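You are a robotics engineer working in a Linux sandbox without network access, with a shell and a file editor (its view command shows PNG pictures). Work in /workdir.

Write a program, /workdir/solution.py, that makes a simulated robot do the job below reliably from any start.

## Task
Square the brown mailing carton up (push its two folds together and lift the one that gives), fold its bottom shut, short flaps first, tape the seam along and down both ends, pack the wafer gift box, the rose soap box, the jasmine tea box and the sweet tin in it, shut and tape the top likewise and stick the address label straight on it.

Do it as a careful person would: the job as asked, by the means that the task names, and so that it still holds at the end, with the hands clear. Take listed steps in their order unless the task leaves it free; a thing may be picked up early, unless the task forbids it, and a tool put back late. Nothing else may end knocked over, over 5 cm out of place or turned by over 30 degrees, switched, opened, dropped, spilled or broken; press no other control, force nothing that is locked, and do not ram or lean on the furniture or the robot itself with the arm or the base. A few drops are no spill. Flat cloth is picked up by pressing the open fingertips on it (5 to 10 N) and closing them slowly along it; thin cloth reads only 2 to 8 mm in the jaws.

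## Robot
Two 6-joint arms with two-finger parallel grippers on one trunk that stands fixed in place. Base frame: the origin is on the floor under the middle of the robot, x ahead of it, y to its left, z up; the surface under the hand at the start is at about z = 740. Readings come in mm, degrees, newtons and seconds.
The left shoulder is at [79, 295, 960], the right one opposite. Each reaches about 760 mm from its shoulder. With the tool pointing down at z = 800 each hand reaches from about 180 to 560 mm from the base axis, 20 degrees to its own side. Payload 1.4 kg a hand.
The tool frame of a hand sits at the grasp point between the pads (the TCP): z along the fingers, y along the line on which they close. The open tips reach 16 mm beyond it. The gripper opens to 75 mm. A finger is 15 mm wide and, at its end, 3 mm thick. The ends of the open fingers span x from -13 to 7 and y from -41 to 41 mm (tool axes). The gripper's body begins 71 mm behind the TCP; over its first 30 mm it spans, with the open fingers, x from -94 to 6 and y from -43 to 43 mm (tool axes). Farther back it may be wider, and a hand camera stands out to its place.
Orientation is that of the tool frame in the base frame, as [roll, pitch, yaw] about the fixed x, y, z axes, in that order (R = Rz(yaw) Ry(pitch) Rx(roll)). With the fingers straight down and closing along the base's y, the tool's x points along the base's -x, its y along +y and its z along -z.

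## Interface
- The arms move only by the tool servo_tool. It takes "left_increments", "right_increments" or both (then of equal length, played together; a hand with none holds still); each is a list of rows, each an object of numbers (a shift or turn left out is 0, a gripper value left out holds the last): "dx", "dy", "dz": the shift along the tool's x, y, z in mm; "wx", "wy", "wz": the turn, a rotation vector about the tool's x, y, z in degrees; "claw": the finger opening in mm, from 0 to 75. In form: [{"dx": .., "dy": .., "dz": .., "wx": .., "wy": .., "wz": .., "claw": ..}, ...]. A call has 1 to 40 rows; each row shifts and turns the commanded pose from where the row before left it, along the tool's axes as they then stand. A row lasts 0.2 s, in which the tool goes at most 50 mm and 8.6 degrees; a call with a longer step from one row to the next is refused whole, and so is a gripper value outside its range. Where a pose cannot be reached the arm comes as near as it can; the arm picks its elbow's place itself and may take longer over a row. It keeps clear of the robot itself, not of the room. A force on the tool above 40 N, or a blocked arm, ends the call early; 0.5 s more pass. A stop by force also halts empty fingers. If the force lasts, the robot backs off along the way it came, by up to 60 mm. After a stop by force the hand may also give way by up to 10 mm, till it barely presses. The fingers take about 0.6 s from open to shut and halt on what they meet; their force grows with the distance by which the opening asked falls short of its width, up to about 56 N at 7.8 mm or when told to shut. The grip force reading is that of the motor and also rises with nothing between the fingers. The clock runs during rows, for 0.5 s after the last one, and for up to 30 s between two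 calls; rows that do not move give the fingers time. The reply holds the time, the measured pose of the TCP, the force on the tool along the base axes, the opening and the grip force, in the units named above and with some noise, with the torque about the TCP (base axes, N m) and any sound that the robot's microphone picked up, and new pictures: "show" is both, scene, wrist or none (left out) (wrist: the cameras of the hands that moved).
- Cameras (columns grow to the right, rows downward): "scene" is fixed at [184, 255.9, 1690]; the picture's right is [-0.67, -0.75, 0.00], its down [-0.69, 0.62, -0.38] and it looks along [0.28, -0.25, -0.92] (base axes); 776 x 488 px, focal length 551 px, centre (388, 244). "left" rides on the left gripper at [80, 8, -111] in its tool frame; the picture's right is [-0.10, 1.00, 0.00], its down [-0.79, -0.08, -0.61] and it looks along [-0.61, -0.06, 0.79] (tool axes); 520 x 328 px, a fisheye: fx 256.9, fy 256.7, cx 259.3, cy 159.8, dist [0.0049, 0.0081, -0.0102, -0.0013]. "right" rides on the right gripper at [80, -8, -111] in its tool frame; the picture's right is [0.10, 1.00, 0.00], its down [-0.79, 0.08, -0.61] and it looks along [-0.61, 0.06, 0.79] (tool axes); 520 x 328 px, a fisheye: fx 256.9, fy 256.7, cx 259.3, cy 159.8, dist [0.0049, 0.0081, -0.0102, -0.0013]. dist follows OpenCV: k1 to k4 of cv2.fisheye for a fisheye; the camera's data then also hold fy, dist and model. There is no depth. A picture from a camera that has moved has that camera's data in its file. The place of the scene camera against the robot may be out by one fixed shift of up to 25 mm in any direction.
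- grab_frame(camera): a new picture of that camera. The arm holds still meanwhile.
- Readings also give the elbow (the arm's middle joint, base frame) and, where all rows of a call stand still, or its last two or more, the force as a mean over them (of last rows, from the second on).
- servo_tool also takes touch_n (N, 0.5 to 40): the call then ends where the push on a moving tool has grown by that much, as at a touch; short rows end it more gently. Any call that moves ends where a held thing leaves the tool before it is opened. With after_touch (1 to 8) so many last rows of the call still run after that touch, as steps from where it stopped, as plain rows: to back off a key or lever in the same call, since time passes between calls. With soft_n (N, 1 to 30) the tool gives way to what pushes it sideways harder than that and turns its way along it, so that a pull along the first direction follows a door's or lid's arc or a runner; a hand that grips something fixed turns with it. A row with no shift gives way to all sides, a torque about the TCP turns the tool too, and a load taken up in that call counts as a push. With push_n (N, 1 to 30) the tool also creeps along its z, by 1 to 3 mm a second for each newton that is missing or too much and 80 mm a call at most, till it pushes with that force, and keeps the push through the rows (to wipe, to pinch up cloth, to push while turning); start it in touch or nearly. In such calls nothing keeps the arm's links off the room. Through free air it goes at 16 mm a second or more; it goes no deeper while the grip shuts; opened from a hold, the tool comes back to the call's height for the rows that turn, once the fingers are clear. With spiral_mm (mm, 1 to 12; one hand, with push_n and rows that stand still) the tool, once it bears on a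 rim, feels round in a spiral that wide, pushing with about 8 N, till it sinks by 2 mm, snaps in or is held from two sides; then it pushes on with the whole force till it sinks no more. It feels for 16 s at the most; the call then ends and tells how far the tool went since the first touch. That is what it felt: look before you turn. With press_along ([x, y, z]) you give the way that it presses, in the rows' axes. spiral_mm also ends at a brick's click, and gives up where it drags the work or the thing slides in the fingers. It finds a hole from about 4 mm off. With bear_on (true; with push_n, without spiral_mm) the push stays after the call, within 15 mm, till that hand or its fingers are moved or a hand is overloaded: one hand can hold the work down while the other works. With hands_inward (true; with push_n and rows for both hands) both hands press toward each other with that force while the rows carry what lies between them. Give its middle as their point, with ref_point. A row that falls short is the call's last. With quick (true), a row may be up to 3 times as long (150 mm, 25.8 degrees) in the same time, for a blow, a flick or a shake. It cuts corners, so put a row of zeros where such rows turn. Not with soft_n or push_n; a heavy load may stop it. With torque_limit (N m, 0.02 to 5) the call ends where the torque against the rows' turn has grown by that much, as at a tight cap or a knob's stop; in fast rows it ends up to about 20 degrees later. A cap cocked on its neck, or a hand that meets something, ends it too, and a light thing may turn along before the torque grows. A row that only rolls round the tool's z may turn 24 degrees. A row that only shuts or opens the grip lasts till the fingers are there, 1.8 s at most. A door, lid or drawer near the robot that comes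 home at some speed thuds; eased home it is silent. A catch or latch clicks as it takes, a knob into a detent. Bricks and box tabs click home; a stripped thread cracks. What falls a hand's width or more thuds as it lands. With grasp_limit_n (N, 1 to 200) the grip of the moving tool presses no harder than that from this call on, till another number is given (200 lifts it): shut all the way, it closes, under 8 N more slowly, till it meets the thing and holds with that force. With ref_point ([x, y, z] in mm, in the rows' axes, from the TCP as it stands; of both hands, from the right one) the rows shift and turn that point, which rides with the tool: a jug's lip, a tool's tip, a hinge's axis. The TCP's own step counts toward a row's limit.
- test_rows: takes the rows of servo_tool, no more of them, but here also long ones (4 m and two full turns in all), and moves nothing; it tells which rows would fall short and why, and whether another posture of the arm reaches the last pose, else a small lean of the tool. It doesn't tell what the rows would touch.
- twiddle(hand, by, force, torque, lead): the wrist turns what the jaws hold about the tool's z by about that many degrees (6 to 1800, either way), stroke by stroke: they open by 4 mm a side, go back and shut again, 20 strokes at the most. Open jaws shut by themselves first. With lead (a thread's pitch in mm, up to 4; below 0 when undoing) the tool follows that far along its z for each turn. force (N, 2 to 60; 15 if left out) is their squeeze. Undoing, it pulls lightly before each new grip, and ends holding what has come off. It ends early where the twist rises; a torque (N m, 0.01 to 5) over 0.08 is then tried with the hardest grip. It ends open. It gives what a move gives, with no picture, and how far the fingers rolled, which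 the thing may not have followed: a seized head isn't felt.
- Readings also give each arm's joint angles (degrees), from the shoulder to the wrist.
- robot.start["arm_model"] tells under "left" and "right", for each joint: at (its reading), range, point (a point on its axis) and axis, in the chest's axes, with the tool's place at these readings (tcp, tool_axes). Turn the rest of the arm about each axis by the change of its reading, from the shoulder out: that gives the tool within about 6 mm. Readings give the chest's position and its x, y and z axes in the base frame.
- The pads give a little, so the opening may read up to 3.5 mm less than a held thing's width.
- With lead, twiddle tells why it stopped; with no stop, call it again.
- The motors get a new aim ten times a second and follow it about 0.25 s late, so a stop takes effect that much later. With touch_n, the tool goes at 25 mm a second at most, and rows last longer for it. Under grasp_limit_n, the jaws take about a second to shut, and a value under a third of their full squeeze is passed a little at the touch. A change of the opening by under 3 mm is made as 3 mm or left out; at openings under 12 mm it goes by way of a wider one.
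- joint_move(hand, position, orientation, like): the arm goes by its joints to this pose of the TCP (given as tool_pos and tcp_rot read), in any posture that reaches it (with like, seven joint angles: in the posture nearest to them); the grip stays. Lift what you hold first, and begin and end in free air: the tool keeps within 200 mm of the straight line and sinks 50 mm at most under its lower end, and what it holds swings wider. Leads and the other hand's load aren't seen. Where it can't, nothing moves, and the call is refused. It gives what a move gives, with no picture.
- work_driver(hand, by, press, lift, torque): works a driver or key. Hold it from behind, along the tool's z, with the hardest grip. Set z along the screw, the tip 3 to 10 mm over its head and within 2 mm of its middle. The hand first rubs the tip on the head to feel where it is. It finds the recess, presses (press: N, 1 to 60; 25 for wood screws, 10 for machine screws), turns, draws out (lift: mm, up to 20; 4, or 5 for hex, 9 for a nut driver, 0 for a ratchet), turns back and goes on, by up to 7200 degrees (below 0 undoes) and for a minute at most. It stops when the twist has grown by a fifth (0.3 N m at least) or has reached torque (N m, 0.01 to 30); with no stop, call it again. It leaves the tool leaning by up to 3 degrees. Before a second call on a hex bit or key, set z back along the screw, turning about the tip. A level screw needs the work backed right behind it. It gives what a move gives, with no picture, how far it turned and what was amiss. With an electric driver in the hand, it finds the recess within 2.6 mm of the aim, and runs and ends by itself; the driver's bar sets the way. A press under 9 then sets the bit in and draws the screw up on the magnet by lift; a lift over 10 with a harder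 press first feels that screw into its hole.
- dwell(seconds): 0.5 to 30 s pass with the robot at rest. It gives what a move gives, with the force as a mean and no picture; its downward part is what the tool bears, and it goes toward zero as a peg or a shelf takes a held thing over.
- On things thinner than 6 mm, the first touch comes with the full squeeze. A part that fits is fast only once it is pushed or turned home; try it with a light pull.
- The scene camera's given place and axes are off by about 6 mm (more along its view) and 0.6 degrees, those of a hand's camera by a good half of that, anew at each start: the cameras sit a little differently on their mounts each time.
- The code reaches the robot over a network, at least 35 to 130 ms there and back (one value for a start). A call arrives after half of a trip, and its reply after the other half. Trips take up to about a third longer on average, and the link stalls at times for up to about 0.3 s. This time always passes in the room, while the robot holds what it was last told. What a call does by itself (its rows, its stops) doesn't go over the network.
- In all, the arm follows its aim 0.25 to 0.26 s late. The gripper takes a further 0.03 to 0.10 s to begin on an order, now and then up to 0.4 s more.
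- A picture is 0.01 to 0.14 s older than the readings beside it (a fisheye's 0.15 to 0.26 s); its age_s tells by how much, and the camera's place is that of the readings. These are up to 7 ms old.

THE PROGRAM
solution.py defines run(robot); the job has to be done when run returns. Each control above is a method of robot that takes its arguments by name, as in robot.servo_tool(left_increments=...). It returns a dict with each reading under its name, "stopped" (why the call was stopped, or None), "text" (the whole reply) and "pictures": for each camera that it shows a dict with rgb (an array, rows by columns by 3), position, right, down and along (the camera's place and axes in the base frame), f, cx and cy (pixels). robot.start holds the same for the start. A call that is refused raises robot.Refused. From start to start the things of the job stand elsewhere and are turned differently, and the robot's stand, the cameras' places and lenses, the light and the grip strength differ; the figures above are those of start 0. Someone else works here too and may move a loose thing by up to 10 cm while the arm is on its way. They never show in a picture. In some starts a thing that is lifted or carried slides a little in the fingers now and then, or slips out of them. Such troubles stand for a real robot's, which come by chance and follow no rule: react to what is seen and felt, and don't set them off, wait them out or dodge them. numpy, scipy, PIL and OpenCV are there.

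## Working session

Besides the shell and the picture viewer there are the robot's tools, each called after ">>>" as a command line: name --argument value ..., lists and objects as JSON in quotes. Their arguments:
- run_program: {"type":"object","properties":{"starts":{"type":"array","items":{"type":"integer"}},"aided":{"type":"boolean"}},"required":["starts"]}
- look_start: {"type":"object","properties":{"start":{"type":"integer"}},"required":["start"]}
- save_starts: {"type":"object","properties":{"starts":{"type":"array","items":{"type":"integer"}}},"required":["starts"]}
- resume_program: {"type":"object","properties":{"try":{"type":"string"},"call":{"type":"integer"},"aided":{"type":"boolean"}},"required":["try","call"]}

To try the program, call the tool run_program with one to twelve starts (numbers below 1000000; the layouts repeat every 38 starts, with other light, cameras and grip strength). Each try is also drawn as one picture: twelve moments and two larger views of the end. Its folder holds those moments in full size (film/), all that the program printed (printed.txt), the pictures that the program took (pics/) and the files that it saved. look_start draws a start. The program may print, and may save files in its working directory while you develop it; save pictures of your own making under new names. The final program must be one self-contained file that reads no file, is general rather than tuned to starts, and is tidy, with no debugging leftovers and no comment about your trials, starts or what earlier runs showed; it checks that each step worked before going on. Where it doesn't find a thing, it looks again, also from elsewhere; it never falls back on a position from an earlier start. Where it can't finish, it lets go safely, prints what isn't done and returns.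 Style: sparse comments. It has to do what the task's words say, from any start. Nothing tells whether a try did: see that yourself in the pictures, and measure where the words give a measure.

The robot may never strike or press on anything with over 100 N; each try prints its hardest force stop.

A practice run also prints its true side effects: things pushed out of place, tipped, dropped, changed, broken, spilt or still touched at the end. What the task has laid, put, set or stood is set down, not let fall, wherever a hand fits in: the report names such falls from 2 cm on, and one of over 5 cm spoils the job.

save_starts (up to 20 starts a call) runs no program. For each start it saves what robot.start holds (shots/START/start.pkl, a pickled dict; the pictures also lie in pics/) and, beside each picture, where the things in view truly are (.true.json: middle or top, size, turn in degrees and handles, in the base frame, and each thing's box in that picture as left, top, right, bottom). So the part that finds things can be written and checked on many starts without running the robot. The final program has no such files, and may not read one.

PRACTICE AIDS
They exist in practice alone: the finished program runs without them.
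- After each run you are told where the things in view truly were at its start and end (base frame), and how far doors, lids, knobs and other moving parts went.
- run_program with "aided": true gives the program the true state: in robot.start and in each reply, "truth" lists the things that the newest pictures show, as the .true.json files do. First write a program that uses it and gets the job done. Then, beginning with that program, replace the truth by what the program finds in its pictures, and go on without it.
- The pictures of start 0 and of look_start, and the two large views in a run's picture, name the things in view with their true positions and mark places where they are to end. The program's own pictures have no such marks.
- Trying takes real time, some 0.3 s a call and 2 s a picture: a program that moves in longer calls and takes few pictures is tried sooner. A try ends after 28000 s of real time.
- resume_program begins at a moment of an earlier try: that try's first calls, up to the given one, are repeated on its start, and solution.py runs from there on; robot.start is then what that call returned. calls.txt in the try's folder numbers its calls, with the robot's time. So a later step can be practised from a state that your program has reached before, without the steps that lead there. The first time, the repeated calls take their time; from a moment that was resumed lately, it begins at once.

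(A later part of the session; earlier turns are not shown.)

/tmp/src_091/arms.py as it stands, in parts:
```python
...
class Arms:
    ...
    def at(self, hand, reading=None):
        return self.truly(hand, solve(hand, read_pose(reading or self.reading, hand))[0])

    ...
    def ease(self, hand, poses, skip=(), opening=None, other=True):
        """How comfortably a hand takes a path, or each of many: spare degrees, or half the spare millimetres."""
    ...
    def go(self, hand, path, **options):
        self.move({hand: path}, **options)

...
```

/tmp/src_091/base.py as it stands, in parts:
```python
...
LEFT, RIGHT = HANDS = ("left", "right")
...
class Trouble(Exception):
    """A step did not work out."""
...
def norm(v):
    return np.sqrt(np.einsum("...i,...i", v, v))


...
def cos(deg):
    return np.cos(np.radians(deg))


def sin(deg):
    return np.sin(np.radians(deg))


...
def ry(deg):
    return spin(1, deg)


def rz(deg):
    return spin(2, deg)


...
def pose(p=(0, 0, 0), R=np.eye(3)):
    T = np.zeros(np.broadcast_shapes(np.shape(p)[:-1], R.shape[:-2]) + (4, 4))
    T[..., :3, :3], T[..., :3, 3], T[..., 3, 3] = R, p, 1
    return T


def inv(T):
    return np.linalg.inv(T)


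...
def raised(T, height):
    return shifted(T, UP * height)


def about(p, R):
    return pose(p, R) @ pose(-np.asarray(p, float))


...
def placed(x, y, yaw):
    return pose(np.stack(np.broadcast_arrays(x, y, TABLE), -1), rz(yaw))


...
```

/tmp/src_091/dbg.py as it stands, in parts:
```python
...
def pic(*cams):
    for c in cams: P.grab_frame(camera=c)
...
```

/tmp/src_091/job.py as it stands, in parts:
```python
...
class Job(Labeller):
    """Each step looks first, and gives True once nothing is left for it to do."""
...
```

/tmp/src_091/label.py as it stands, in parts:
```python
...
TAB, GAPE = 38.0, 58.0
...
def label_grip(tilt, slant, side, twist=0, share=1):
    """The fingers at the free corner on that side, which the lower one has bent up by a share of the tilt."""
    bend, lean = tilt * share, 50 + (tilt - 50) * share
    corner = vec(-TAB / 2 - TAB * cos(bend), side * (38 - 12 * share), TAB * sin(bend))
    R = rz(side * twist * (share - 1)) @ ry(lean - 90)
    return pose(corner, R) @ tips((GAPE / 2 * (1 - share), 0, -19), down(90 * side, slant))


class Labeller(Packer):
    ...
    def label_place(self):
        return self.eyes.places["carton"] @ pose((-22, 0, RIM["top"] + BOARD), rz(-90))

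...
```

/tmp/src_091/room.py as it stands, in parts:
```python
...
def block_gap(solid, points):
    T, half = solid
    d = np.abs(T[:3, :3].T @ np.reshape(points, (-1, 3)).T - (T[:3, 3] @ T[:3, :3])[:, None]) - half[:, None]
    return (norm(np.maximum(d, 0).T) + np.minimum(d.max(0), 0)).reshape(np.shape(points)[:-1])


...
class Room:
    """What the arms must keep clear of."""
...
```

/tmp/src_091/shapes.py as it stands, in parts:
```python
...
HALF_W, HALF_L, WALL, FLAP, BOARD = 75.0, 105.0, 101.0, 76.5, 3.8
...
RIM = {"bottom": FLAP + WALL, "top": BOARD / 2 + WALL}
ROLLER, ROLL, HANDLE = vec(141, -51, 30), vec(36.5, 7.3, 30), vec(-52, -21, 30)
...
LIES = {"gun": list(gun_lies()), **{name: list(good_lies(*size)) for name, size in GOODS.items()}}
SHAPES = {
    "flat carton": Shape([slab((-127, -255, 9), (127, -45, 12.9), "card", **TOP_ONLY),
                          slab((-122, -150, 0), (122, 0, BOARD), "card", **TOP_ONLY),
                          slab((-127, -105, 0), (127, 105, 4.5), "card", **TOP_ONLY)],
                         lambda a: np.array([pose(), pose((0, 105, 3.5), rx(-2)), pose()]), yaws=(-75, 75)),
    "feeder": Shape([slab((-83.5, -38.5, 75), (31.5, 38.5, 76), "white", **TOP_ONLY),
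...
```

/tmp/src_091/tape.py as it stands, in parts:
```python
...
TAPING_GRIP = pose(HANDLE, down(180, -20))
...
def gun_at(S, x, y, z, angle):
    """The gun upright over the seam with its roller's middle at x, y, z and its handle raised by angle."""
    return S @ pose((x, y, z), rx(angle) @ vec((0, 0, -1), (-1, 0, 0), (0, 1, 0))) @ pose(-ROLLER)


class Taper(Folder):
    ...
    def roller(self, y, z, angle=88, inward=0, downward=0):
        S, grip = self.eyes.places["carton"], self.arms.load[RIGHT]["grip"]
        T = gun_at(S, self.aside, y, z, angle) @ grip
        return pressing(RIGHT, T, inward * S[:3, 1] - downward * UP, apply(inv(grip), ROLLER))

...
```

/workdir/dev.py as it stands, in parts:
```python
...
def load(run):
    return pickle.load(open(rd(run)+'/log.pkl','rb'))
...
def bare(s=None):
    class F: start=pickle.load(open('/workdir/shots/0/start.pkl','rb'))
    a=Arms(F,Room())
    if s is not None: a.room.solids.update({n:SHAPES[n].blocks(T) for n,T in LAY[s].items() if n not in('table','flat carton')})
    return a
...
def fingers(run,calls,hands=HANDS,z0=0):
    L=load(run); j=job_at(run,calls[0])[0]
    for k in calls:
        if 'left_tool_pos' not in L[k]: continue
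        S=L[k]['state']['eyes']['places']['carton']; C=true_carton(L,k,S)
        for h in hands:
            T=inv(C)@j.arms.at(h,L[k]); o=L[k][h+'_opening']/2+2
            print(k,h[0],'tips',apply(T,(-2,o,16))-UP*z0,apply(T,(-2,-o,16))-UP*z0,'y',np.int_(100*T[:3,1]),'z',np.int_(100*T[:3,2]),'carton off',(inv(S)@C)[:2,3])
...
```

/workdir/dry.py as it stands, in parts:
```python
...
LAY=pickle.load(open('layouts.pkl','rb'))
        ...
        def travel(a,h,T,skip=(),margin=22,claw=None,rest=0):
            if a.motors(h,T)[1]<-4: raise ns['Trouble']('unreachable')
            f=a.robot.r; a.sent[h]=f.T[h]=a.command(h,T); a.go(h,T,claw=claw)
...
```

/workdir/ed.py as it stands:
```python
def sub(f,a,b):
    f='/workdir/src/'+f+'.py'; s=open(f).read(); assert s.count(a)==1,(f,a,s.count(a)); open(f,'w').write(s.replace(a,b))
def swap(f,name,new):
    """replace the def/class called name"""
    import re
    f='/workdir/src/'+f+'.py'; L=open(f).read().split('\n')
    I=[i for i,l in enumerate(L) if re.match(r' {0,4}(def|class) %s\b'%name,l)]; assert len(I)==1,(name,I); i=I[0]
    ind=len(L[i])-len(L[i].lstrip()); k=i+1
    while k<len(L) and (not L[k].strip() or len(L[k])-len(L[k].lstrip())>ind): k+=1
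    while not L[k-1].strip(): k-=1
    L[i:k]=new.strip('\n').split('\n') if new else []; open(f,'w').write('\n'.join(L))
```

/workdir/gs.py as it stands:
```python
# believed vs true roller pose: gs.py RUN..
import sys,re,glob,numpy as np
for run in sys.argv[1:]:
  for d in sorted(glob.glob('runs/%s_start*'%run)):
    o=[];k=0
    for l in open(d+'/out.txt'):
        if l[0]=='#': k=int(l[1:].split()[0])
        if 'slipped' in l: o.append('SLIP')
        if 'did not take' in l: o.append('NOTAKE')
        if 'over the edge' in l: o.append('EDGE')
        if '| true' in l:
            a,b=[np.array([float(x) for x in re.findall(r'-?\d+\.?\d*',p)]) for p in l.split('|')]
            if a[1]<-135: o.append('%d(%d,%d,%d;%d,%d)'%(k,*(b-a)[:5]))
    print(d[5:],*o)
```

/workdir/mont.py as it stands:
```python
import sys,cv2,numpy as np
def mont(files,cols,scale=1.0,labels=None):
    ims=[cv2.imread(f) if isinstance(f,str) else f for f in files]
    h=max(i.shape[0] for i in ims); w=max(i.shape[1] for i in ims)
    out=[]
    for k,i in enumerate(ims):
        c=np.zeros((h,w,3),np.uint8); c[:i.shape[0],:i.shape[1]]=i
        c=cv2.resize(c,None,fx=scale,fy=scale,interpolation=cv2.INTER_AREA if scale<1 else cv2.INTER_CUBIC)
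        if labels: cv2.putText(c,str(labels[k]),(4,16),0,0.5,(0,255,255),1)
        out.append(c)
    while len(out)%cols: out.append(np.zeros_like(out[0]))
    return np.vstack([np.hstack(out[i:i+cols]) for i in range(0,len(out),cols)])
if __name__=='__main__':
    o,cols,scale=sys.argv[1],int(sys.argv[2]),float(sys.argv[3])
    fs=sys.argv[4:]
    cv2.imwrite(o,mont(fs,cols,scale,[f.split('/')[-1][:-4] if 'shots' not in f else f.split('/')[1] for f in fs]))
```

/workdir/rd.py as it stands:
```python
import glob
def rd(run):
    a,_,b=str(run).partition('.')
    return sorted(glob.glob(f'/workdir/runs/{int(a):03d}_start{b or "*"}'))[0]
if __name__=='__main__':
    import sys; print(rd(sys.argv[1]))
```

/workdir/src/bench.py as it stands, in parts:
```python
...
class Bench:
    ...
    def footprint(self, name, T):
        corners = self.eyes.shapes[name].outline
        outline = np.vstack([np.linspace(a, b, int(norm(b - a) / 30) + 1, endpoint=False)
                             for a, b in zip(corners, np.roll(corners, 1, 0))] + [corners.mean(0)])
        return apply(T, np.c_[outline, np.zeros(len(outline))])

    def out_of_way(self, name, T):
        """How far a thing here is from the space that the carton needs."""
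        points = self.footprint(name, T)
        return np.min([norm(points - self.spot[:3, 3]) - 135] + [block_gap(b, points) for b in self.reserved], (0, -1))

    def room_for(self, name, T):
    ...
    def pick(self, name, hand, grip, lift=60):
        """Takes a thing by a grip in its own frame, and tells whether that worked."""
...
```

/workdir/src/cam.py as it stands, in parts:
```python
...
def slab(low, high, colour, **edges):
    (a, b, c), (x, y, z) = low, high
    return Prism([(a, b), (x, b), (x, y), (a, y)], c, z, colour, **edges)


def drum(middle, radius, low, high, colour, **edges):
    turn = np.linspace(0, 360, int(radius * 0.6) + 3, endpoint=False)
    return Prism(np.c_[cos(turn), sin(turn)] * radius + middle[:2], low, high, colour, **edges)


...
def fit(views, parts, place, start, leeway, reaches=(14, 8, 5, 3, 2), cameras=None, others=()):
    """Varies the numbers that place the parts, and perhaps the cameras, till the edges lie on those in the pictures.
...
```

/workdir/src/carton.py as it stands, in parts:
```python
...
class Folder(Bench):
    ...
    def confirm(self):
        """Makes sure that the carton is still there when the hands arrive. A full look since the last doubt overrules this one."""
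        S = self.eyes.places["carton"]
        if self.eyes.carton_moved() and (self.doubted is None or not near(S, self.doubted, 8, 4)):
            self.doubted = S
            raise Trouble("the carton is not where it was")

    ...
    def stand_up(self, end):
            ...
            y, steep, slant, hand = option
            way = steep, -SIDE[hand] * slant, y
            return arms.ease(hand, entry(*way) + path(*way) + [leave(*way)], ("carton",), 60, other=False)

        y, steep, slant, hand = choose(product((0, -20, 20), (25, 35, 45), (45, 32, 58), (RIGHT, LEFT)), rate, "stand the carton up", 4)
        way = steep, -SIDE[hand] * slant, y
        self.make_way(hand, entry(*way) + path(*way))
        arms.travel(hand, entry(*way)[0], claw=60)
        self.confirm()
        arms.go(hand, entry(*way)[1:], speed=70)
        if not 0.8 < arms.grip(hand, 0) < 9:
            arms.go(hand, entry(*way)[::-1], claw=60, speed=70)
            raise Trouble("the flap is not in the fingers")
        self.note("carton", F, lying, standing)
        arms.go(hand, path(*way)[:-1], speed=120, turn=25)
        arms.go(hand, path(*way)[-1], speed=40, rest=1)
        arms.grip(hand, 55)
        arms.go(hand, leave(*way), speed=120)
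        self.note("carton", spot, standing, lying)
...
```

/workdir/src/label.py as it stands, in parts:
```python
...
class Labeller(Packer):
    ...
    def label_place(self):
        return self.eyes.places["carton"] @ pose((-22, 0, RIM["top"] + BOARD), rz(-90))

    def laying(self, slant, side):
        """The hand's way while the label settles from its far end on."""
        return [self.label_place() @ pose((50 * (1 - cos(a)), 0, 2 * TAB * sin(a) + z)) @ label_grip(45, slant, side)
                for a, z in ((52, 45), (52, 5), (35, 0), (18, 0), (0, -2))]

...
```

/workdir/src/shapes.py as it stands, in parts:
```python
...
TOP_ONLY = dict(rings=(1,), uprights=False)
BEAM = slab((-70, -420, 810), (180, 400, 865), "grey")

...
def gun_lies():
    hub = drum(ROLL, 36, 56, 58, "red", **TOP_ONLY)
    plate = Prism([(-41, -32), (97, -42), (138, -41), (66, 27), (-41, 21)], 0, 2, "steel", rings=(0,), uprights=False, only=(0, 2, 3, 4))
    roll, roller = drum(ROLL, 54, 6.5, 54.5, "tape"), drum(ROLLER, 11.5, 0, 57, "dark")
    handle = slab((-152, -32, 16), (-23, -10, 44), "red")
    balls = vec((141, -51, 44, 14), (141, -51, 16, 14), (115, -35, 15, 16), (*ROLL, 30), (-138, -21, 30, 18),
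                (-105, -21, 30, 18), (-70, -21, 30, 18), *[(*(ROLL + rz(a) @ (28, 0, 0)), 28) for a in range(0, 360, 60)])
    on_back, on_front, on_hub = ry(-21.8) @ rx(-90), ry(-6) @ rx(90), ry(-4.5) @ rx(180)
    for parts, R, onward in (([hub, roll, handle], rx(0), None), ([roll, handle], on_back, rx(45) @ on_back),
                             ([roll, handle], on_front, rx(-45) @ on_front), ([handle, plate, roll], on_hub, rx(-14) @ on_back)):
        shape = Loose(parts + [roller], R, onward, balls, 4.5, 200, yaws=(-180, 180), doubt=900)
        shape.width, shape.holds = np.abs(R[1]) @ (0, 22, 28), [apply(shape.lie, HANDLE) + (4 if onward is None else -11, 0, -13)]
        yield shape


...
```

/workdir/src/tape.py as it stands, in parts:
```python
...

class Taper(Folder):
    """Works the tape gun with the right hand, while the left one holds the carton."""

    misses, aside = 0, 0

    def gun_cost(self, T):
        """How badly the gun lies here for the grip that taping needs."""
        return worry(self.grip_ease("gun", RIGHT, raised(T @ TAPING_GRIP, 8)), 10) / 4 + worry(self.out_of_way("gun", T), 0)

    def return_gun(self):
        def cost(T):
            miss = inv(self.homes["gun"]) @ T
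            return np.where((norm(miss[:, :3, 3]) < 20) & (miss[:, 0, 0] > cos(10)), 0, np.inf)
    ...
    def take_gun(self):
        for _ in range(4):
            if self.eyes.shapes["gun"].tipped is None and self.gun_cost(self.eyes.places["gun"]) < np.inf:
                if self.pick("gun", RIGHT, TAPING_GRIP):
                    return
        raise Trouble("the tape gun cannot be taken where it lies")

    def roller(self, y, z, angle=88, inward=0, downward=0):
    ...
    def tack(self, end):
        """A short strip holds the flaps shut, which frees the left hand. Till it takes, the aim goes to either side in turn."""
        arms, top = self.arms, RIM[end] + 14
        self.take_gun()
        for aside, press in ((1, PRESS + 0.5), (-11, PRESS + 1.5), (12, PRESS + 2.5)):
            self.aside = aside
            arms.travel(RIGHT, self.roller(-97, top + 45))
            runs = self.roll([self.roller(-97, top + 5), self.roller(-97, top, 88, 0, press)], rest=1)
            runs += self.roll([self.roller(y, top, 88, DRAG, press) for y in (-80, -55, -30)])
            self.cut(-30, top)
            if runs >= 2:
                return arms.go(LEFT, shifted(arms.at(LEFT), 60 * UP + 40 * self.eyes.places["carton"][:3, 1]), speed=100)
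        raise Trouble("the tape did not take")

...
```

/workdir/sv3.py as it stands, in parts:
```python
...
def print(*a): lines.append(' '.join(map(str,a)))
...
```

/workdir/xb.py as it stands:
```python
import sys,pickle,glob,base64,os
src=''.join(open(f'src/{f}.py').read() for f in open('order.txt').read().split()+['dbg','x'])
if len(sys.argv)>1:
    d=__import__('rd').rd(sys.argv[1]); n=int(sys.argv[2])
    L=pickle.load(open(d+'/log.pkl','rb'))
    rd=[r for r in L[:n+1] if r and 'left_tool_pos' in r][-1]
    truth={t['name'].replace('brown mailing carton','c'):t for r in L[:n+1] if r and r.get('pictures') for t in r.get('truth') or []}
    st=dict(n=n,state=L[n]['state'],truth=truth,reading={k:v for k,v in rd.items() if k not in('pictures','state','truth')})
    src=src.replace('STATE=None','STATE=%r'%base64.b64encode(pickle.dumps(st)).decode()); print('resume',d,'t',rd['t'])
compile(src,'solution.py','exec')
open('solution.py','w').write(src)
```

```bash
cd /workdir && ls runs/091_start5779 | head; cat runs/091_start5779/printed.txt | cut -c1-260; tail -150 runs/091_start5779/calls.txt | cut -c1-150 | head -60; cat cq.py
```

```text
calls.txt
film
film.png
pics
printed.txt
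solution.py
While shutting and taping its bottom: the gun slipped out of the fingers.
While shutting and taping its bottom: the gun slipped out of the fingers.
While shutting and taping its top: the tape did not take.
While shutting and taping its top: the tape did not take.
While shutting and taping its top: the tape did not take.
While shutting and taping its top: the carton is not where it was.
While shutting and taping its top: the carton is not where it was.
While shutting and taping its top: stopped in row 7 (right hand): the force on the tool passed its limit at 50 N (the readings are from after the stop); the commanded pose is now the measured one.
While shutting and taping its top: stopped in row 3 (right hand): the force on the tool passed its limit at 46 N (the readings are from after the stop); the commanded pose is now the measured one.
While shutting and taping its top: stopped in row 4 (right hand): the force on the tool passed its limit at 46 N (the readings are from after the stop); the commanded pose is now the measured one.
While shutting and taping its top: stopped in row 4 (right hand): the force on the tool passed its limit at 46 N (the readings are from after the stop); the commanded pose is now the measured one.
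While shutting and taping its top: stopped in row 2 (right hand): the force on the tool passed its limit at 41 N (the readings are from after the stop); the commanded pose is now the measured one.
While shutting and taping its top: stopped in row 4 (right hand): the force on the tool passed its limit at 40 N (the readings are from after the stop); the commanded pose is now the measured one.
Not done: shutting and taping its top, sticking the label on, putting the tape gun back, taking the hands away.
969 1606.7 s servo_tool
970 1608.2 s servo_tool
971 1611.3 s servo_tool
972 1613.3 s servo_tool
973 1613.3 s grab_frame
974 1613.4 s grab_frame
975 1613.5 s grab_frame
976 1616.1 s servo_tool
977 1616.2 s grab_frame
978 1616.2 s grab_frame
979 1617.3 s servo_tool
980 1618.6 s servo_tool
981 1619.8 s servo_tool
982 1621.1 s servo_tool
983 1623.0 s servo_tool
984 1623.8 s servo_tool
985 1625.0 s servo_tool
986 1625.8 s servo_tool
987 1627.0 s servo_tool
988 1628.3 s servo_tool
989 1629.3 s servo_tool
990 1630.2 s servo_tool
991 1631.8 s servo_tool
992 1633.6 s servo_tool
993 1634.8 s servo_tool
994 1637.1 s servo_tool
995 1637.9 s joint_move
996 1638.7 s joint_move
997 1638.8 s grab_frame
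998 1638.9 s grab_frame
999 1638.9 s grab_frame
1000 1643.8 s servo_tool
1001 1643.8 s grab_frame
1002 1643.9 s grab_frame
1003 1644.9 s servo_tool
1004 1646.3 s servo_tool
1005 1647.2 s servo_tool
1006 1648.2 s servo_tool
1007 1649.5 s servo_tool
1008 1650.6 s servo_tool
1009 1651.4 s servo_tool
1010 1652.8 s servo_tool
1011 1653.5 s servo_tool
1012 1654.7 s servo_tool
1013 1656.0 s servo_tool
1014 1657.0 s servo_tool
1015 1657.9 s servo_tool
1016 1659.5 s servo_tool
1017 1660.4 s servo_tool
1018 1661.6 s servo_tool
1019 1664.1 s servo_tool
1020 1664.9 s joint_move
1021 1665.7 s joint_move
1022 1665.8 s grab_frame
1023 1665.9 s grab_frame
1024 1666.0 s grab_frame
1025 1670.8 s servo_tool
1026 1670.8 s grab_frame
1027 1670.9 s grab_frame
1028 1672.0 s servo_tool
# cq.py RUN cols scale cam t0 t1 [x0,y0,x1,y1]: pictures of a clean run by robot time
import sys,glob,os,cv2
from mont import mont
from rd import rd
d=rd(sys.argv[1]); C=[l.split() for l in open(d+'/calls.txt')]
F=sorted(glob.glob(d+'/pics/*.png'),key=lambda f:int(os.path.basename(f).split('_')[0]))[11:]
G=[c for c in C if c[3]=='grab_frame']; assert len(F)==len(G),(len(F),len(G))
S=[(f,c) for f,c in zip(F,G) if os.path.basename(f).split('_')[1][0] in sys.argv[4] and float(sys.argv[5])<=float(c[1])<=float(sys.argv[6])]
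b=[int(x) for x in sys.argv[7].split(',')] if len(sys.argv)>7 else (0,0,999,999)
m=mont([cv2.imread(f)[b[1]:b[3],b[0]:b[2]].copy() for f,c in S],int(sys.argv[2]),float(sys.argv[3]),['#%s %ss'%(c[0],c[1]) for f,c in S]); print(m.shape,len(S)); cv2.imwrite('v/a.png',m)
```

```bash
cd /workdir && export OMP_NUM_THREADS=1 && python3 cq.py 91.5779 3 0.6 sr 1638 1672 && cat src/room.py | sed -n 1,75p
```

```text
(879, 1398, 3) 8


# ---------------------------------------------------------------- clearance

HOLLOW = "carton's inside"


def block(T, low, high):
    low, high = vec(*low), vec(*high)
    return T @ pose((low + high) / 2), np.abs(high - low) / 2


def block_gap(solid, points):
    T, half = solid
    d = np.abs(T[:3, :3].T @ np.reshape(points, (-1, 3)).T - (T[:3, 3] @ T[:3, :3])[:, None]) - half[:, None]
    return (norm(np.maximum(d, 0).T) + np.minimum(d.max(0), 0)).reshape(np.shape(points)[:-1])


def hand_balls(hand, opening):
    h, c = opening / 2, 8 * SIDE[hand]
    half = vec((-2, h + 2, 11, 5), (-5, h + 2, 0, 7), (-2, h + 4, -15, 8), (-22, h + 3, -15, 8), (-5, h + 7, -35, 11),
               (-42, h + 5, -36, 11), (-8, h + 9, -56, 15), (-75, h + 6, -58, 16), (-18, 22, -80, 23), (-72, 22, -80, 23),
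               (-85, 47, -76, 12))
    middle = vec((-44, 0, -120, 32), (-44, 0, -175, 36), (20, c, -128, 9), (55, c, -128, 9), (88, c, -123, 19))
    return np.vstack([half, half * vec(1, -1, 1, 1), middle])


def arm_balls(hand, q, on_tool):
    """Middles and radii of balls that cover an arm and what rides on its tool."""
    T, places, turns = chain(hand, q)
    shoulder, elbow, wrist, cross = (places[..., i, :] for i in (1, 2, 3, 4))
    knee = elbow + 55 * np.cross(unit(wrist - elbow), turns[..., 2, :])
    ahead = -turns[..., 4, :]
    links = [(cross + 65 * ahead, 36), (wrist + 45 * ahead, 38), (wrist, 42), (elbow, 55)]
    links += [(wrist + (knee - wrist) * s, 38) for s in (0.2, 0.4, 0.6, 0.8)]
    links += [(shoulder + (elbow - shoulder) * s, 52) for s in (0.25, 0.5, 0.75)]
    tool = np.einsum("...ij,nj->...ni", T[..., :3, :3], on_tool[:, :3]) + T[..., None, :3, 3]
    return (np.concatenate([tool, np.stack([p for p, _ in links], -2)], -2),
            np.concatenate([on_tool[:, 3], [r for _, r in links]]))


class Room:
    """What the arms must keep clear of."""

    def __init__(self):
        self.solids = {"table": [block(pose(), (100, -1200, 500), (1500, 1200, TABLE))],
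                       "robot": [block(pose(), (-300, -445, 700), (172, 445, 864)),
                                 *(block(pose((60, y, 0)), (-50, -60, 800), (48, 60, 915)) for y in (-300, 300)),
                                 block(pose(), (-300, -170, 700), (0, 170, 1800))]}

    def gap(self, points, radii, skip=()):
        least = np.full(points.shape[:-2], 1e3)
        for name, solids in self.solids.items():
            if not name.startswith(tuple(skip)):
                for solid in solids:
                    least = np.minimum(least, (block_gap(solid, points) - radii).min(-1))
        return least


def balls_gap(a, b):
    squares = norm(a[0])[..., :, None] ** 2 + norm(b[0])[..., None, :] ** 2 - 2 * a[0] @ b[0].swapaxes(-1, -2)
    return (np.sqrt(np.abs(squares)) - a[1][:, None] - b[1]).min((-1, -2))


def own_gap(balls):
    """How far a hand keeps from its own upper arm."""
    middles, radii = balls
    return balls_gap((middles[..., :-11, :], radii[:-11]), (middles[..., -3:, :], radii[-3:])) - 10


def find_route(start, goal, gap, margin):
    """Joint waypoints from start to goal that keep the margin as well as the two ends allow."""
    scale = vec(7, 7, 6, 4.5, 3.5, 2.5)
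    ends = np.array([start, goal])
    given = gap(ends) - 2
```

View /workdir/v/a.png

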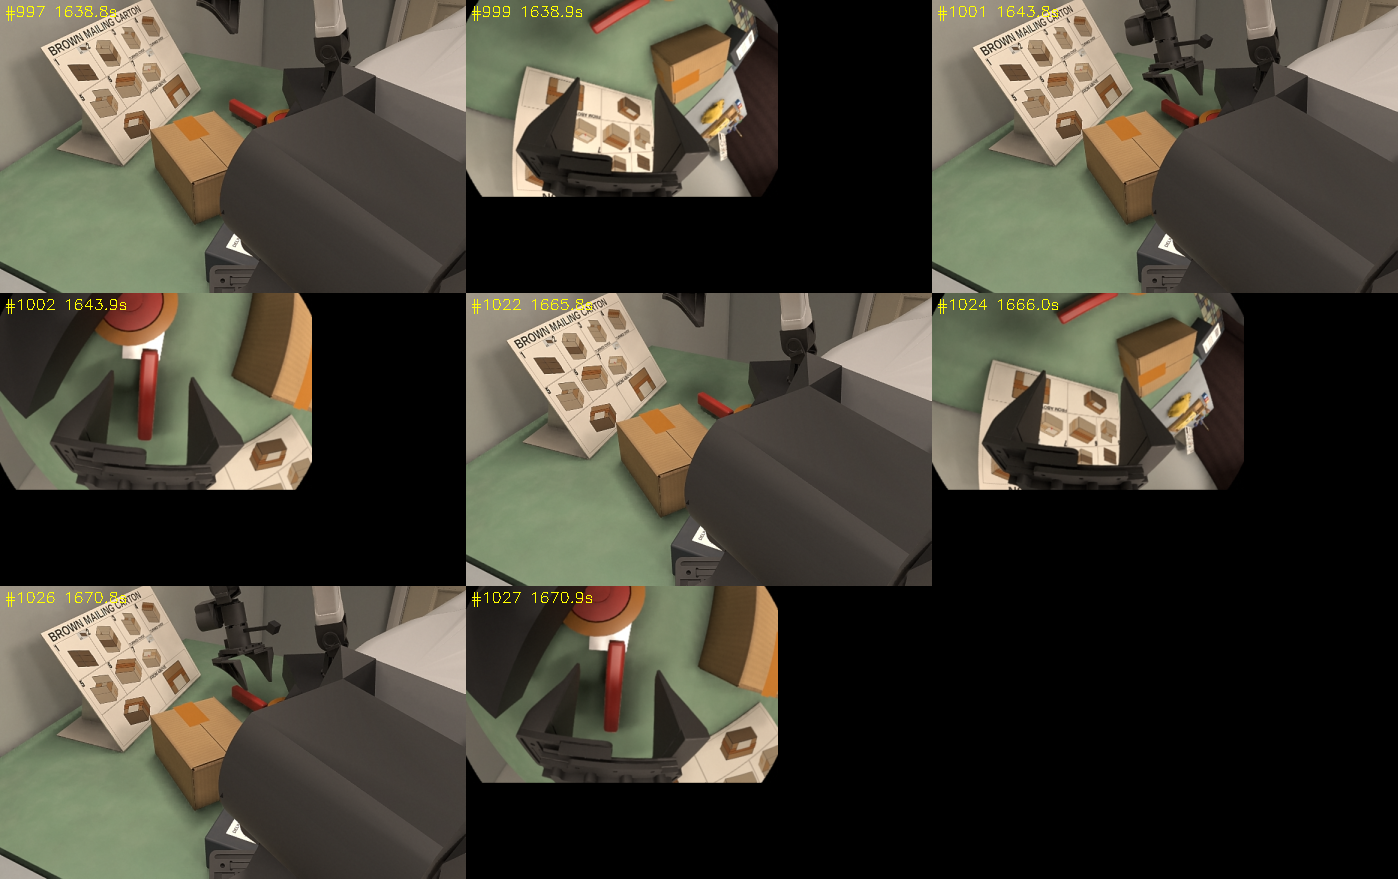

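```bash
cd /workdir && export OMP_NUM_THREADS=1 && cat > /tmp/p.py <<'E'
from dev import *
b=Room().solids['robot'][0]
class F: start=pickle.load(open('/workdir/shots/0/start.pkl','rb'))
j=Job(F)
print([(s,n,g) for s in range(38) for n in LIES for g in [int(block_gap(b,j.footprint(n,LAY[s][n])).min())] if g<40])
a=bare()
for x,y,yaw in ((410,-50,20),(380,-110,20),(340,-160,20),(450,0,20),(350,-60,20),(410,-50,10),(410,-50,30)):
    S=placed(x,y,yaw); o=[]
    for p in (-6,0,6,12,18,24):
        g=inv(about(HANDLE,ry(p)))@TAPING_GRIP
        o.append(int(min(a.ease(RIGHT,[gun_at(S,0,yy,RIM[e]+z,an)@g for yy,z,an in ((-150,-20,92),(-121,-68,92),(-97,59,88),(-97,14,88),(85,14,88),(25,119,105))],other=False) for e in RIM)))
    print(x,y,yaw,o)
E
python3 - < /tmp/p.py; cat dry.py | head -70; cat dall.sh
```

```text
[(3, 'gun', 34), (8, 'gun', 19), (20, 'gun', 9)]
410 -50 20 [27, 28, 28, 29, 16, 0]
380 -110 20 [20, 26, 27, 27, 21, 9]
340 -160 20 [15, 20, 24, 25, 17, 7]
450 0 20 [28, 28, 28, 11, -4, -21]
350 -60 20 [15, 21, 26, 27, 22, 11]
410 -50 10 [21, 27, 27, 28, 19, 4]
410 -50 30 [28, 28, 29, 26, 9, -7]
import sys,pickle,io,json,re,numpy as np
FAST=__import__('os').environ.get('FAST')
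LAY=pickle.load(open('layouts.pkl','rb'))
src=open('solution.py').read().replace("_out=open('out.txt','w')","import io; _out=io.StringIO()").replace("pickle.dump(P.log,open('log.pkl','wb'))","pass")
for a in('flat - span() < 21','abs(tip(LEFT)[2] - 7) > 13 or proud > 7','self.roller_at()[2] < top - 12'): src=src.replace(a,'False')
src=src.replace('edge = self.roller_at()[1] + 4','edge = wall + 4')
src=re.sub(r'angle = max\(atan\(tip.*','angle = aim',src)
src=src.replace('tip(RIGHT)[0] + offset','-5')
def dry(s,spot=None):
    ns={}; exec(compile(src,'solution.py','exec'),ns); lay=dict(LAY[s%38]); table=lay.pop('table')
    class Fake:
        Refused=type('Refused',(Exception,),{})
        def __init__(f):
            f.start=dict(pickle.load(open(f'shots/{s%38}/start.pkl','rb')))
            if ns['STATE']: f.start=pickle.loads(ns['base64'].b64decode(ns['STATE']))['reading']
            f.o=dict(f.start,stopped=None,text='',pictures={},heard='rip '*9+'snap'); f.T={h:ns['read_pose'](f.o,h) for h in('left','right')}
        def servo_tool(f,**k):
            for h in f.T:
                rows=k.get(h+'_increments',[]); worst=99
                for r in rows:
                    d=[r['dx'],r['dy'],r['dz']]; w=[r['wx'],r['wy'],r['wz']]
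                    assert np.linalg.norm(d)<=50 and np.linalg.norm(w)<=8.6,(d,w)
                    f.T[h]=f.T[h]@ns['pose'](d,ns['turned'](w)); worst=min(worst,ns['solve'](h,f.T[h])[1])
                    if 'claw' in r:
                        fr=sys._getframe(); wd=0
                        while fr and not wd: wd=fr.f_locals['shape'].width if fr.f_code.co_name=='pick' and 'shape' in fr.f_locals else 0; fr=fr.f_back
                        f.o[h+'_opening']=r['claw'] or wd or 3
                if rows: n=len(rows)
                if worst<-1: ns['print']('DRY out of reach',h,round(worst,1),len(ns['P'].log))
                f.o[h+'_tool_pos']=f.T[h][:3,3]; f.o[h+'_tcp_rot']=ns['Rotation'].from_matrix(f.T[h][:3,:3]).as_euler('xyz',degrees=True)
            f.o['t']=round(f.o['t']+n*.2+.6,1)
            return dict(f.o)
        def grab_frame(f,**k): return dict(f.o)
        dwell=test_rows=grab_frame
    def stock(j,r): j.eyes.places.update(lay); j.eyes.table=table
    ns['Bench'].take_stock=stock
    ns['Bench'].glance=lambda j,n,c=0,guess=None:dict(T=j.eyes.places[n],angles=j.eyes.shapes[n].angles,share=1,count=100)
    ns['Labeller'].label_hold=lambda j,s,c:(s,(0,0,0)); ns['Labeller'].label_near=lambda j,L:np.zeros(3) if j.label_pressed or L[2,3]<830 else None
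    dn=ns['Bench'].draw_near
    def draw(j,n):
        r=dn(j,n)
        if r:
            T=j.eyes.places[n]; j.note(n,ns['shifted'](T,-45*ns['unit'](T[:3,3]-(60,300*np.sign(T[1,3]),740)))); ns['print']('DRY drew',n)
        return r
    ns['Bench'].draw_near=draw
    ns['Eyes'].carton_moved=lambda e:False
    ns['Packer'].inside=lambda j,n:True
    tp=ns['Taper'].tape
    def tape(j,end): tp(j,end); j.strips=getattr(j,'strips',0)+1
    ns['Taper'].tape=tape; ns['Taper'].taped=lambda j,end:(True,True,j.strips%2==0)
    ns['steps'].__defaults__=(99,1)
    if FAST:
        def travel(a,h,T,skip=(),margin=22,claw=None,rest=0):
            if a.motors(h,T)[1]<-4: raise ns['Trouble']('unreachable')
            f=a.robot.r; a.sent[h]=f.T[h]=a.command(h,T); a.go(h,T,claw=claw)
        ns['Arms'].travel=travel
    if spot: ns['Folder'].find_spot=lambda j:setattr(j,'spot',ns['placed'](*spot))
    if 'DRY' in ns: ns['DRY'](ns)
    ns['run'](Fake()); j=ns['P'].job
    return ns['_out'].getvalue()+'spot %s'%(None if j.spot is None else j.spot[:2,3])
if __name__=='__main__':
    if len(sys.argv)==2:
        t=dry(int(sys.argv[1])).split('\n')
        print('\n'.join(l[:200] for l in t if not l.startswith(('#','      gun')))); print([l for l in t if l.startswith('#')][-1:])
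    else:
        for s in sys.argv[2:]:
            t=dry(int(s)).split('\n')
            print(s,t[-1],'steps',sum(l.startswith('===') and ' done ' in l for l in t),'|',*dict.fromkeys([re.sub(r'\s+',' ',l).replace('chose','')[:70 if 'ease' in l or 'TR' in l or 'shift' in l else 34]+' |' for l in t if re.search(r'^DRY|TROUBLE|Error|^      ease \w+ -|shift.*cost ([5-9]|\d\d|inf)|chose [a-z ]+ (-|[01]\.)',l) and 'chose fetch' not in l]),flush=True)
export OMP_NUM_THREADS=1; cd /workdir
L=${@:-$(seq 0 37)}; A=$(echo $L | tr ' ' '\n' | awk 'NR%2'); B=$(echo $L | tr ' ' '\n' | awk '!(NR%2)')
python3 dry.py s $A > /tmp/d1.txt 2>&1 & python3 dry.py s $B > /tmp/d2.txt 2>&1; wait; sort -n /tmp/d1.txt /tmp/d2.txt
```

```bash
cd /workdir && export OMP_NUM_THREADS=1 && cat > /tmp/e.py <<'E'
from ed import *
sub('tape','''class Taper(Folder):''','''def slid_grip(along, across, turn):
    """The taping grip once the gun has slid in the fingers."""
    return inv(pose((along, across, 0)) @ about(HANDLE, ry(turn))) @ TAPING_GRIP


class Taper(Folder):''')
sub('tape','''    misses, aside = 0, 0
''','''    misses, aside, first_seat = 0, 0, None
''')
sub('tape','''                if self.pick("gun", RIGHT, TAPING_GRIP):
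                    return
        raise Trouble("the tape gun cannot be taken where it lies")
''','''                if self.pick("gun", RIGHT, TAPING_GRIP, lift=0):
                    self.first_seat = self.gun_seat()
                    return self.arms.go(RIGHT, raised(self.arms.aim[RIGHT], 60), speed=100)
        raise Trouble("the tape gun cannot be taken where it lies")

    def gun_seat(self):
        """How the gun sits in the fingers, going by its roll as the hand's camera sees it."""
        view, tool = self.eyes.view(RIGHT), self.arms.at(RIGHT)
        view.clear[:] = 1
        x, count, share = fit([view], [TAPE_ROLL], lambda x: (tool @ inv(slid_grip(*x)))[None],
                              (0, 0, 0), (8, 2, 12), (32, 16, 8, 5, 3, 2))
        print('   seat', x, count, round(share, 2))
        return x if count > 7 and share > 0.7 else np.full(3, np.nan)

    def allow_for_slide(self):
        slide = self.gun_seat() - self.first_seat
        if np.isfinite(slide).all():
            self.arms.load[RIGHT].update(SHAPES["gun"].load(slid_grip(*slide)))
''')
sub('tape','''            arms.travel(RIGHT, self.roller(-97, top + 45))
''','''            arms.travel(RIGHT, self.roller(-97, top + 45))
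            self.allow_for_slide()
            pic('scene')
''')
sub('tape','''        self.confirm()
        self.misses += 1
''','''        self.allow_for_slide()
        self.confirm()
        self.misses += 1
''')
sub('shapes','''    roll, roller = drum(ROLL, 54, 6.5, 54.5, "tape"), drum(ROLLER, 11.5, 0, 57, "dark")
''','''    roll, roller = TAPE_ROLL, drum(ROLLER, 11.5, 0, 57, "dark")
''')
sub('shapes','''BEAM = slab(''','''TAPE_ROLL = drum(ROLL, 54, 6.5, 54.5, "tape")
BEAM = slab(''')
sub('bench','''        """How far a thing here is from the space that the carton needs."""
        points = self.footprint(name, T)
        return np.min([norm(points - self.spot[:3, 3]) - 135] + [block_gap(b, points) for b in self.reserved], (0, -1))
''','''        """How far a thing here is from the space that the carton needs, and from lying under the robot."""
        points, blocks = self.footprint(name, T), self.reserved + self.room.solids["robot"][:1]
        return np.min([norm(points - self.spot[:3, 3]) - 135] + [block_gap(b, points) for b in blocks], (0, -1))
''')
s=open('dry.py').read()
s=s.replace("    ns['Packer'].inside=","    ns['Taper'].gun_seat=lambda j:np.zeros(3)\n    ns['Packer'].inside=")
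open('dry.py','w').write(s)
E
python3 - < /tmp/e.py
grep -hE "^   label |chose take the label" runs/09[02]_start*/out.txt runs/089_start*/out.txt | grep -v "label \[ *-\?[0-2]\.[0-9]* *-\?[0-2]\.[0-9]* *-\?[01]\.[0-9]* *\]xx" | awk '{printf "%s%s", substr($0,1,58), (NR%4?" ":"\n")}' | sed 's/  */ /g; s/\(0\.[0-9][0-9]\)[0-9]*/\1/g' | cut -c1-220
```

```text
 label [0. 0. 0.] 0 0.0 label [-0.7 0.2 -0. ] 118 0.99 chose take the label 12.2 (55 -15 1 20) (2, 0.0s) label held [-15.2 -17.3 0.1 5.4 6. ] 14 0.51
 label [0. 0. 0.] 0 0.0 label [ 0.1 1.5 -0.7] 90 0.85 label [0. 0. 0.] 0 0.0 label [-0.7 0.1 -0.2] 116 1.0
 chose take the label 24.2 (55 -15 1 20) (2, 0.0s) label held [-15.4 -14.5 -1. 2. -1.4] 33 0.76 label [-6.3 -9.1 0.1] 133 0.98 label [0. 0. 0.] 0 0.0
 label [-0.4 -0.3 0.1] 129 0.98 chose take the label 24.2 (55 -15 -1 20) (1, 0.0s) label held [-15. -12.8 3.4 3.5 4.8] 31 0.83 label [-1.7 2.2 1.7] 131 0.97
 label [0. 0. 0.] 0 0.0 label [-0.2 -0. 0. ] 133 0.99 chose take the label 23.9 (55 -15 -1 20) (1, 0.0s) label held [-15.3 -12. -0. 6.2 6.2] 28 0.77
 label [ 1.2 -0.7 1.3] 131 0.97 label [0. 0. 0.] 0 0.0 label [-0.2 -0.3 0. ] 134 0.98 chose take the label 23.8 (55 -15 -1 20) (1, 0.0s)
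 label held [-11.6 -17.3 -2.2 6.1 5.7] 23 0.82 label [ 1.9 -4.2 -3.7] 90 0.98 label [0. 0. 0.] 0 0.0 label [-0.6 0.3 0.1] 88 0.81
 chose take the label 12.9 (55 -15 1 20) (2, 0.0s) label held [-16.2 -9.8 0.7 1.2 4.2] 19 0.67 label [-0.7 -7. -1.5] 85 0.97 label [0. 0. 0.] 0 0.0
 label [ 0.2 -0.1 0.1] 128 0.99 chose take the label 9.5 (80 -15 -1 65) (48, 0.3s) label held [-16.6 -11.5 3.6 5.7 6.5] 28 0.77 label [-1.3 3. 3. ] 132 0.98
 label [0. 0. 0.] 0 0.0 label [-0.5 0.1 -0.1] 136 1.0 chose take the label 17.7 (55 -15 -1 20) (1, 0.0s) label held [-15.6 -11.6 2.5 3.4 5.2] 29 0.87
 label [-1. 0.2 1.5] 132 0.97 label [0. 0. 0.] 0 0.0 label [-0.3 0. 0.2] 89 0.98 chose take the label 22.8 (55 -15 -1 20) (1, 0.0s)
 label held [-16.3 -11.7 3.2 5.6 5.2] 16 0.84 label [-0. 3.1 3. ] 133 0.99 label [0. 0. 0.] 0 0.0 label [-0.1 0.8 0.6] 113 0.86
 chose take the label 12.8 (55 -15 1 20) (2, 0.0s) label held [-15.5 -9.2 0.9 2. 4.3] 19 1.0 label [-7.6 3.3 -1.6] 67 0.57 label [0. 0. 0.] 0 0.0
 label [-0.3 0.4 0.2] 128 1.0078740157480315 chose take the label 11.4 (80 -15 -1 65) (45, 0.2s) label held [-16.7 -11.3 -1.3 5.5 2.8] 35 0.85 label [-1.5 0.3 2.4] 130 0.97
 label [0. 0. 0.] 0 0.0 label [-0.7 0. 0.2] 126 0.99 chose take the label 24.2 (55 -15 1 20) (2, 0.0s) label held [-17.4 -12.1 7.3 -4. 3.8] 31 0.96
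 label [ 1.5 -11.9 -1.9] 132 0.97 label [0. 0. 0.] 0 0.0 label [-0.3 0.2 -0.1] 91 1.0 chose take the label 12.6 (55 -15 1 20) (2, 0.0s)
 label held [-14.9 -8.6 -0.5 2.2 3.1] 20 0.95 label [-1.3 -0.6 -0. ] 92 0.69 label [0. 0. 0.] 0 0.0 label [-0.8 0.5 0.2] 126 0.99
 chose take the label 13.7 (55 -15 1 20) (2, 0.0s) label held [-17. -11.8 7.5 -2.4 2.4] 29 0.80 label [ -0.7 -11.3 -2.3] 128 0.96 label [0. 0. 0.] 0 0.0
 label [-0.4 0.1 0. ] 137 1.0 chose take the label 17.7 (55 -15 -1 20) (1, 0.0s) label held [-14.8 -11.8 -0.6 0.7 3.5] 33 0.91 label [1.2 0.8 0.9] 114 0.98
 label [0. 0. 0.] 0 0.0 label [-0.5 -0.1 -0.1] 135 1.0 chose take the label 23.7 (55 -15 -1 20) (1, 0.0s) label held [-15.8 -10.8 2.7 4.3 1.9] 28 0.87
 label [-0.9 5.5 1.7] 131 0.97 label [0. 0. 0.] 0 0.0 label [-0.4 -0.3 0.2] 101 0.99 chose take the label 1.6 (80 -30 -1 50) (48, 0.2s)
 label held [-32. -10.7 0.8 5.6 2.2] 30 0.88 label [-2.6 2.6 2.8] 126 0.97 label [0. 0. 0.] 0 0.0 label [-0.3 0.2 -0.1] 131 0.97
 chose take the label 23.8 (55 -15 -1 20) (1, 0.0s) label held [-14.6 -11.4 1.6 3.5 6.9] 35 0.79 label [-0.6 -2.2 0.8] 132 0.97 label [0. 0. 0.] 0 0.0
 label [-0.6 0.6 -0. ] 124 0.99 chose take the label 24.2 (55 -15 -1 20) (1, 0.0s) label held [-15.5 -12. 3.2 5.2 5.8] 21 0.77 label [-0.3 4.2 1.5] 133 0.98
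 label [0. 0. 0.] 0 0.0 label [-0.2 0.5 -0. ] 126 0.97 chose take the label 10.5 (55 -15 -1 20) (1, 0.0s) label held [-18.6 -12.3 4. 5.1 6.7] 28 0.84
 label [-0.2 4. 5.2] 132 0.98 label [0. 0. 0.] 0 0.0 label [-0.1 -0.3 -0. ] 136 0.99 chose take the label 10.5 (55 -15 -1 20) (1, 0.0s)
 label held [-15.5 -12.5 1.4 5.1 11.4] 31 0.86 label [-4. -0.5 1. ] 131 0.97 label [0. 0. 0.] 0 0.0 label [-0.3 0.3 0.2] 136 1.0
 chose take the label 13.0 (55 -15 -1 20) (1, 0.0s) label held [-15.9 -11.6 2.3 3.7 4.2] 16 0.88 label [-0.1 0.3 1.9] 133 0.99 
```

```bash
cd /workdir && export OMP_NUM_THREADS=1 && cat > /tmp/e.py <<'E'
from ed import *
sub('label','''pose((-22, 0, RIM["top"] + BOARD), rz(-90))''','''pose((-18, 0, RIM["top"] + BOARD), rz(-90))''')
sub('label','''        """The hand's way while the label settles from its far end on."""
        return [self.label_place() @ pose((50 * (1 - cos(a)), 0, 2 * TAB * sin(a) + z)) @ label_grip(45, slant, side)
''','''        """The hand's way while the label settles from its far end on. Held by a corner, it hangs a little askew."""
        aim = self.label_place() @ pose((0, 3 * side, 0), rz(1.5 * side))
        return [aim @ pose((50 * (1 - cos(a)), 0, 2 * TAB * sin(a) + z)) @ label_grip(45, slant, side)
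''')
E
python3 - < /tmp/e.py; python3 xb.py && FAST=1 sh dall.sh 3 8 20 19 32 25 35 16 7 37 | cut -c1-260
```

```text
3 spot [ 380. -120.] steps 16 |   slide the carton -1.3 (40 (90 70 |  ease left -1: spare 14 at 0 [-46 63 48 50 110 0]; feeder -3 at [ 8 26 |
7 spot [410. -70.] steps 16 |  shift rose soap box left drag cost 8.2 [740 75] 64 -> [695 105] 18 z  | DRY drew rose soap box |  shift rose soap box left drag cost 6.7 [697 89] 64 -> [695 105] 4 z [ |
8 spot [410. -50.] steps 16 |   get at the folds -1.1 {'left': ( |  ease right -0: spare 31 at 2 [-2 27 98 56 52 -2]; gun -1 at [ 0 17];  |
16 spot [410. -50.] steps 16 |
19 spot [410. -50.] steps 16 |
20 spot [ 340. -170.] steps 16 |   stand the carton up 1.9 (20 35 5 |
25 spot [410. -90.] steps 16 |
32 spot [410. -50.] steps 16 |
35 spot [410. -50.] steps 16 |
37 spot [410. -60.] steps 16 |   take the label 1.9 (80 -30 -1 50 |
```

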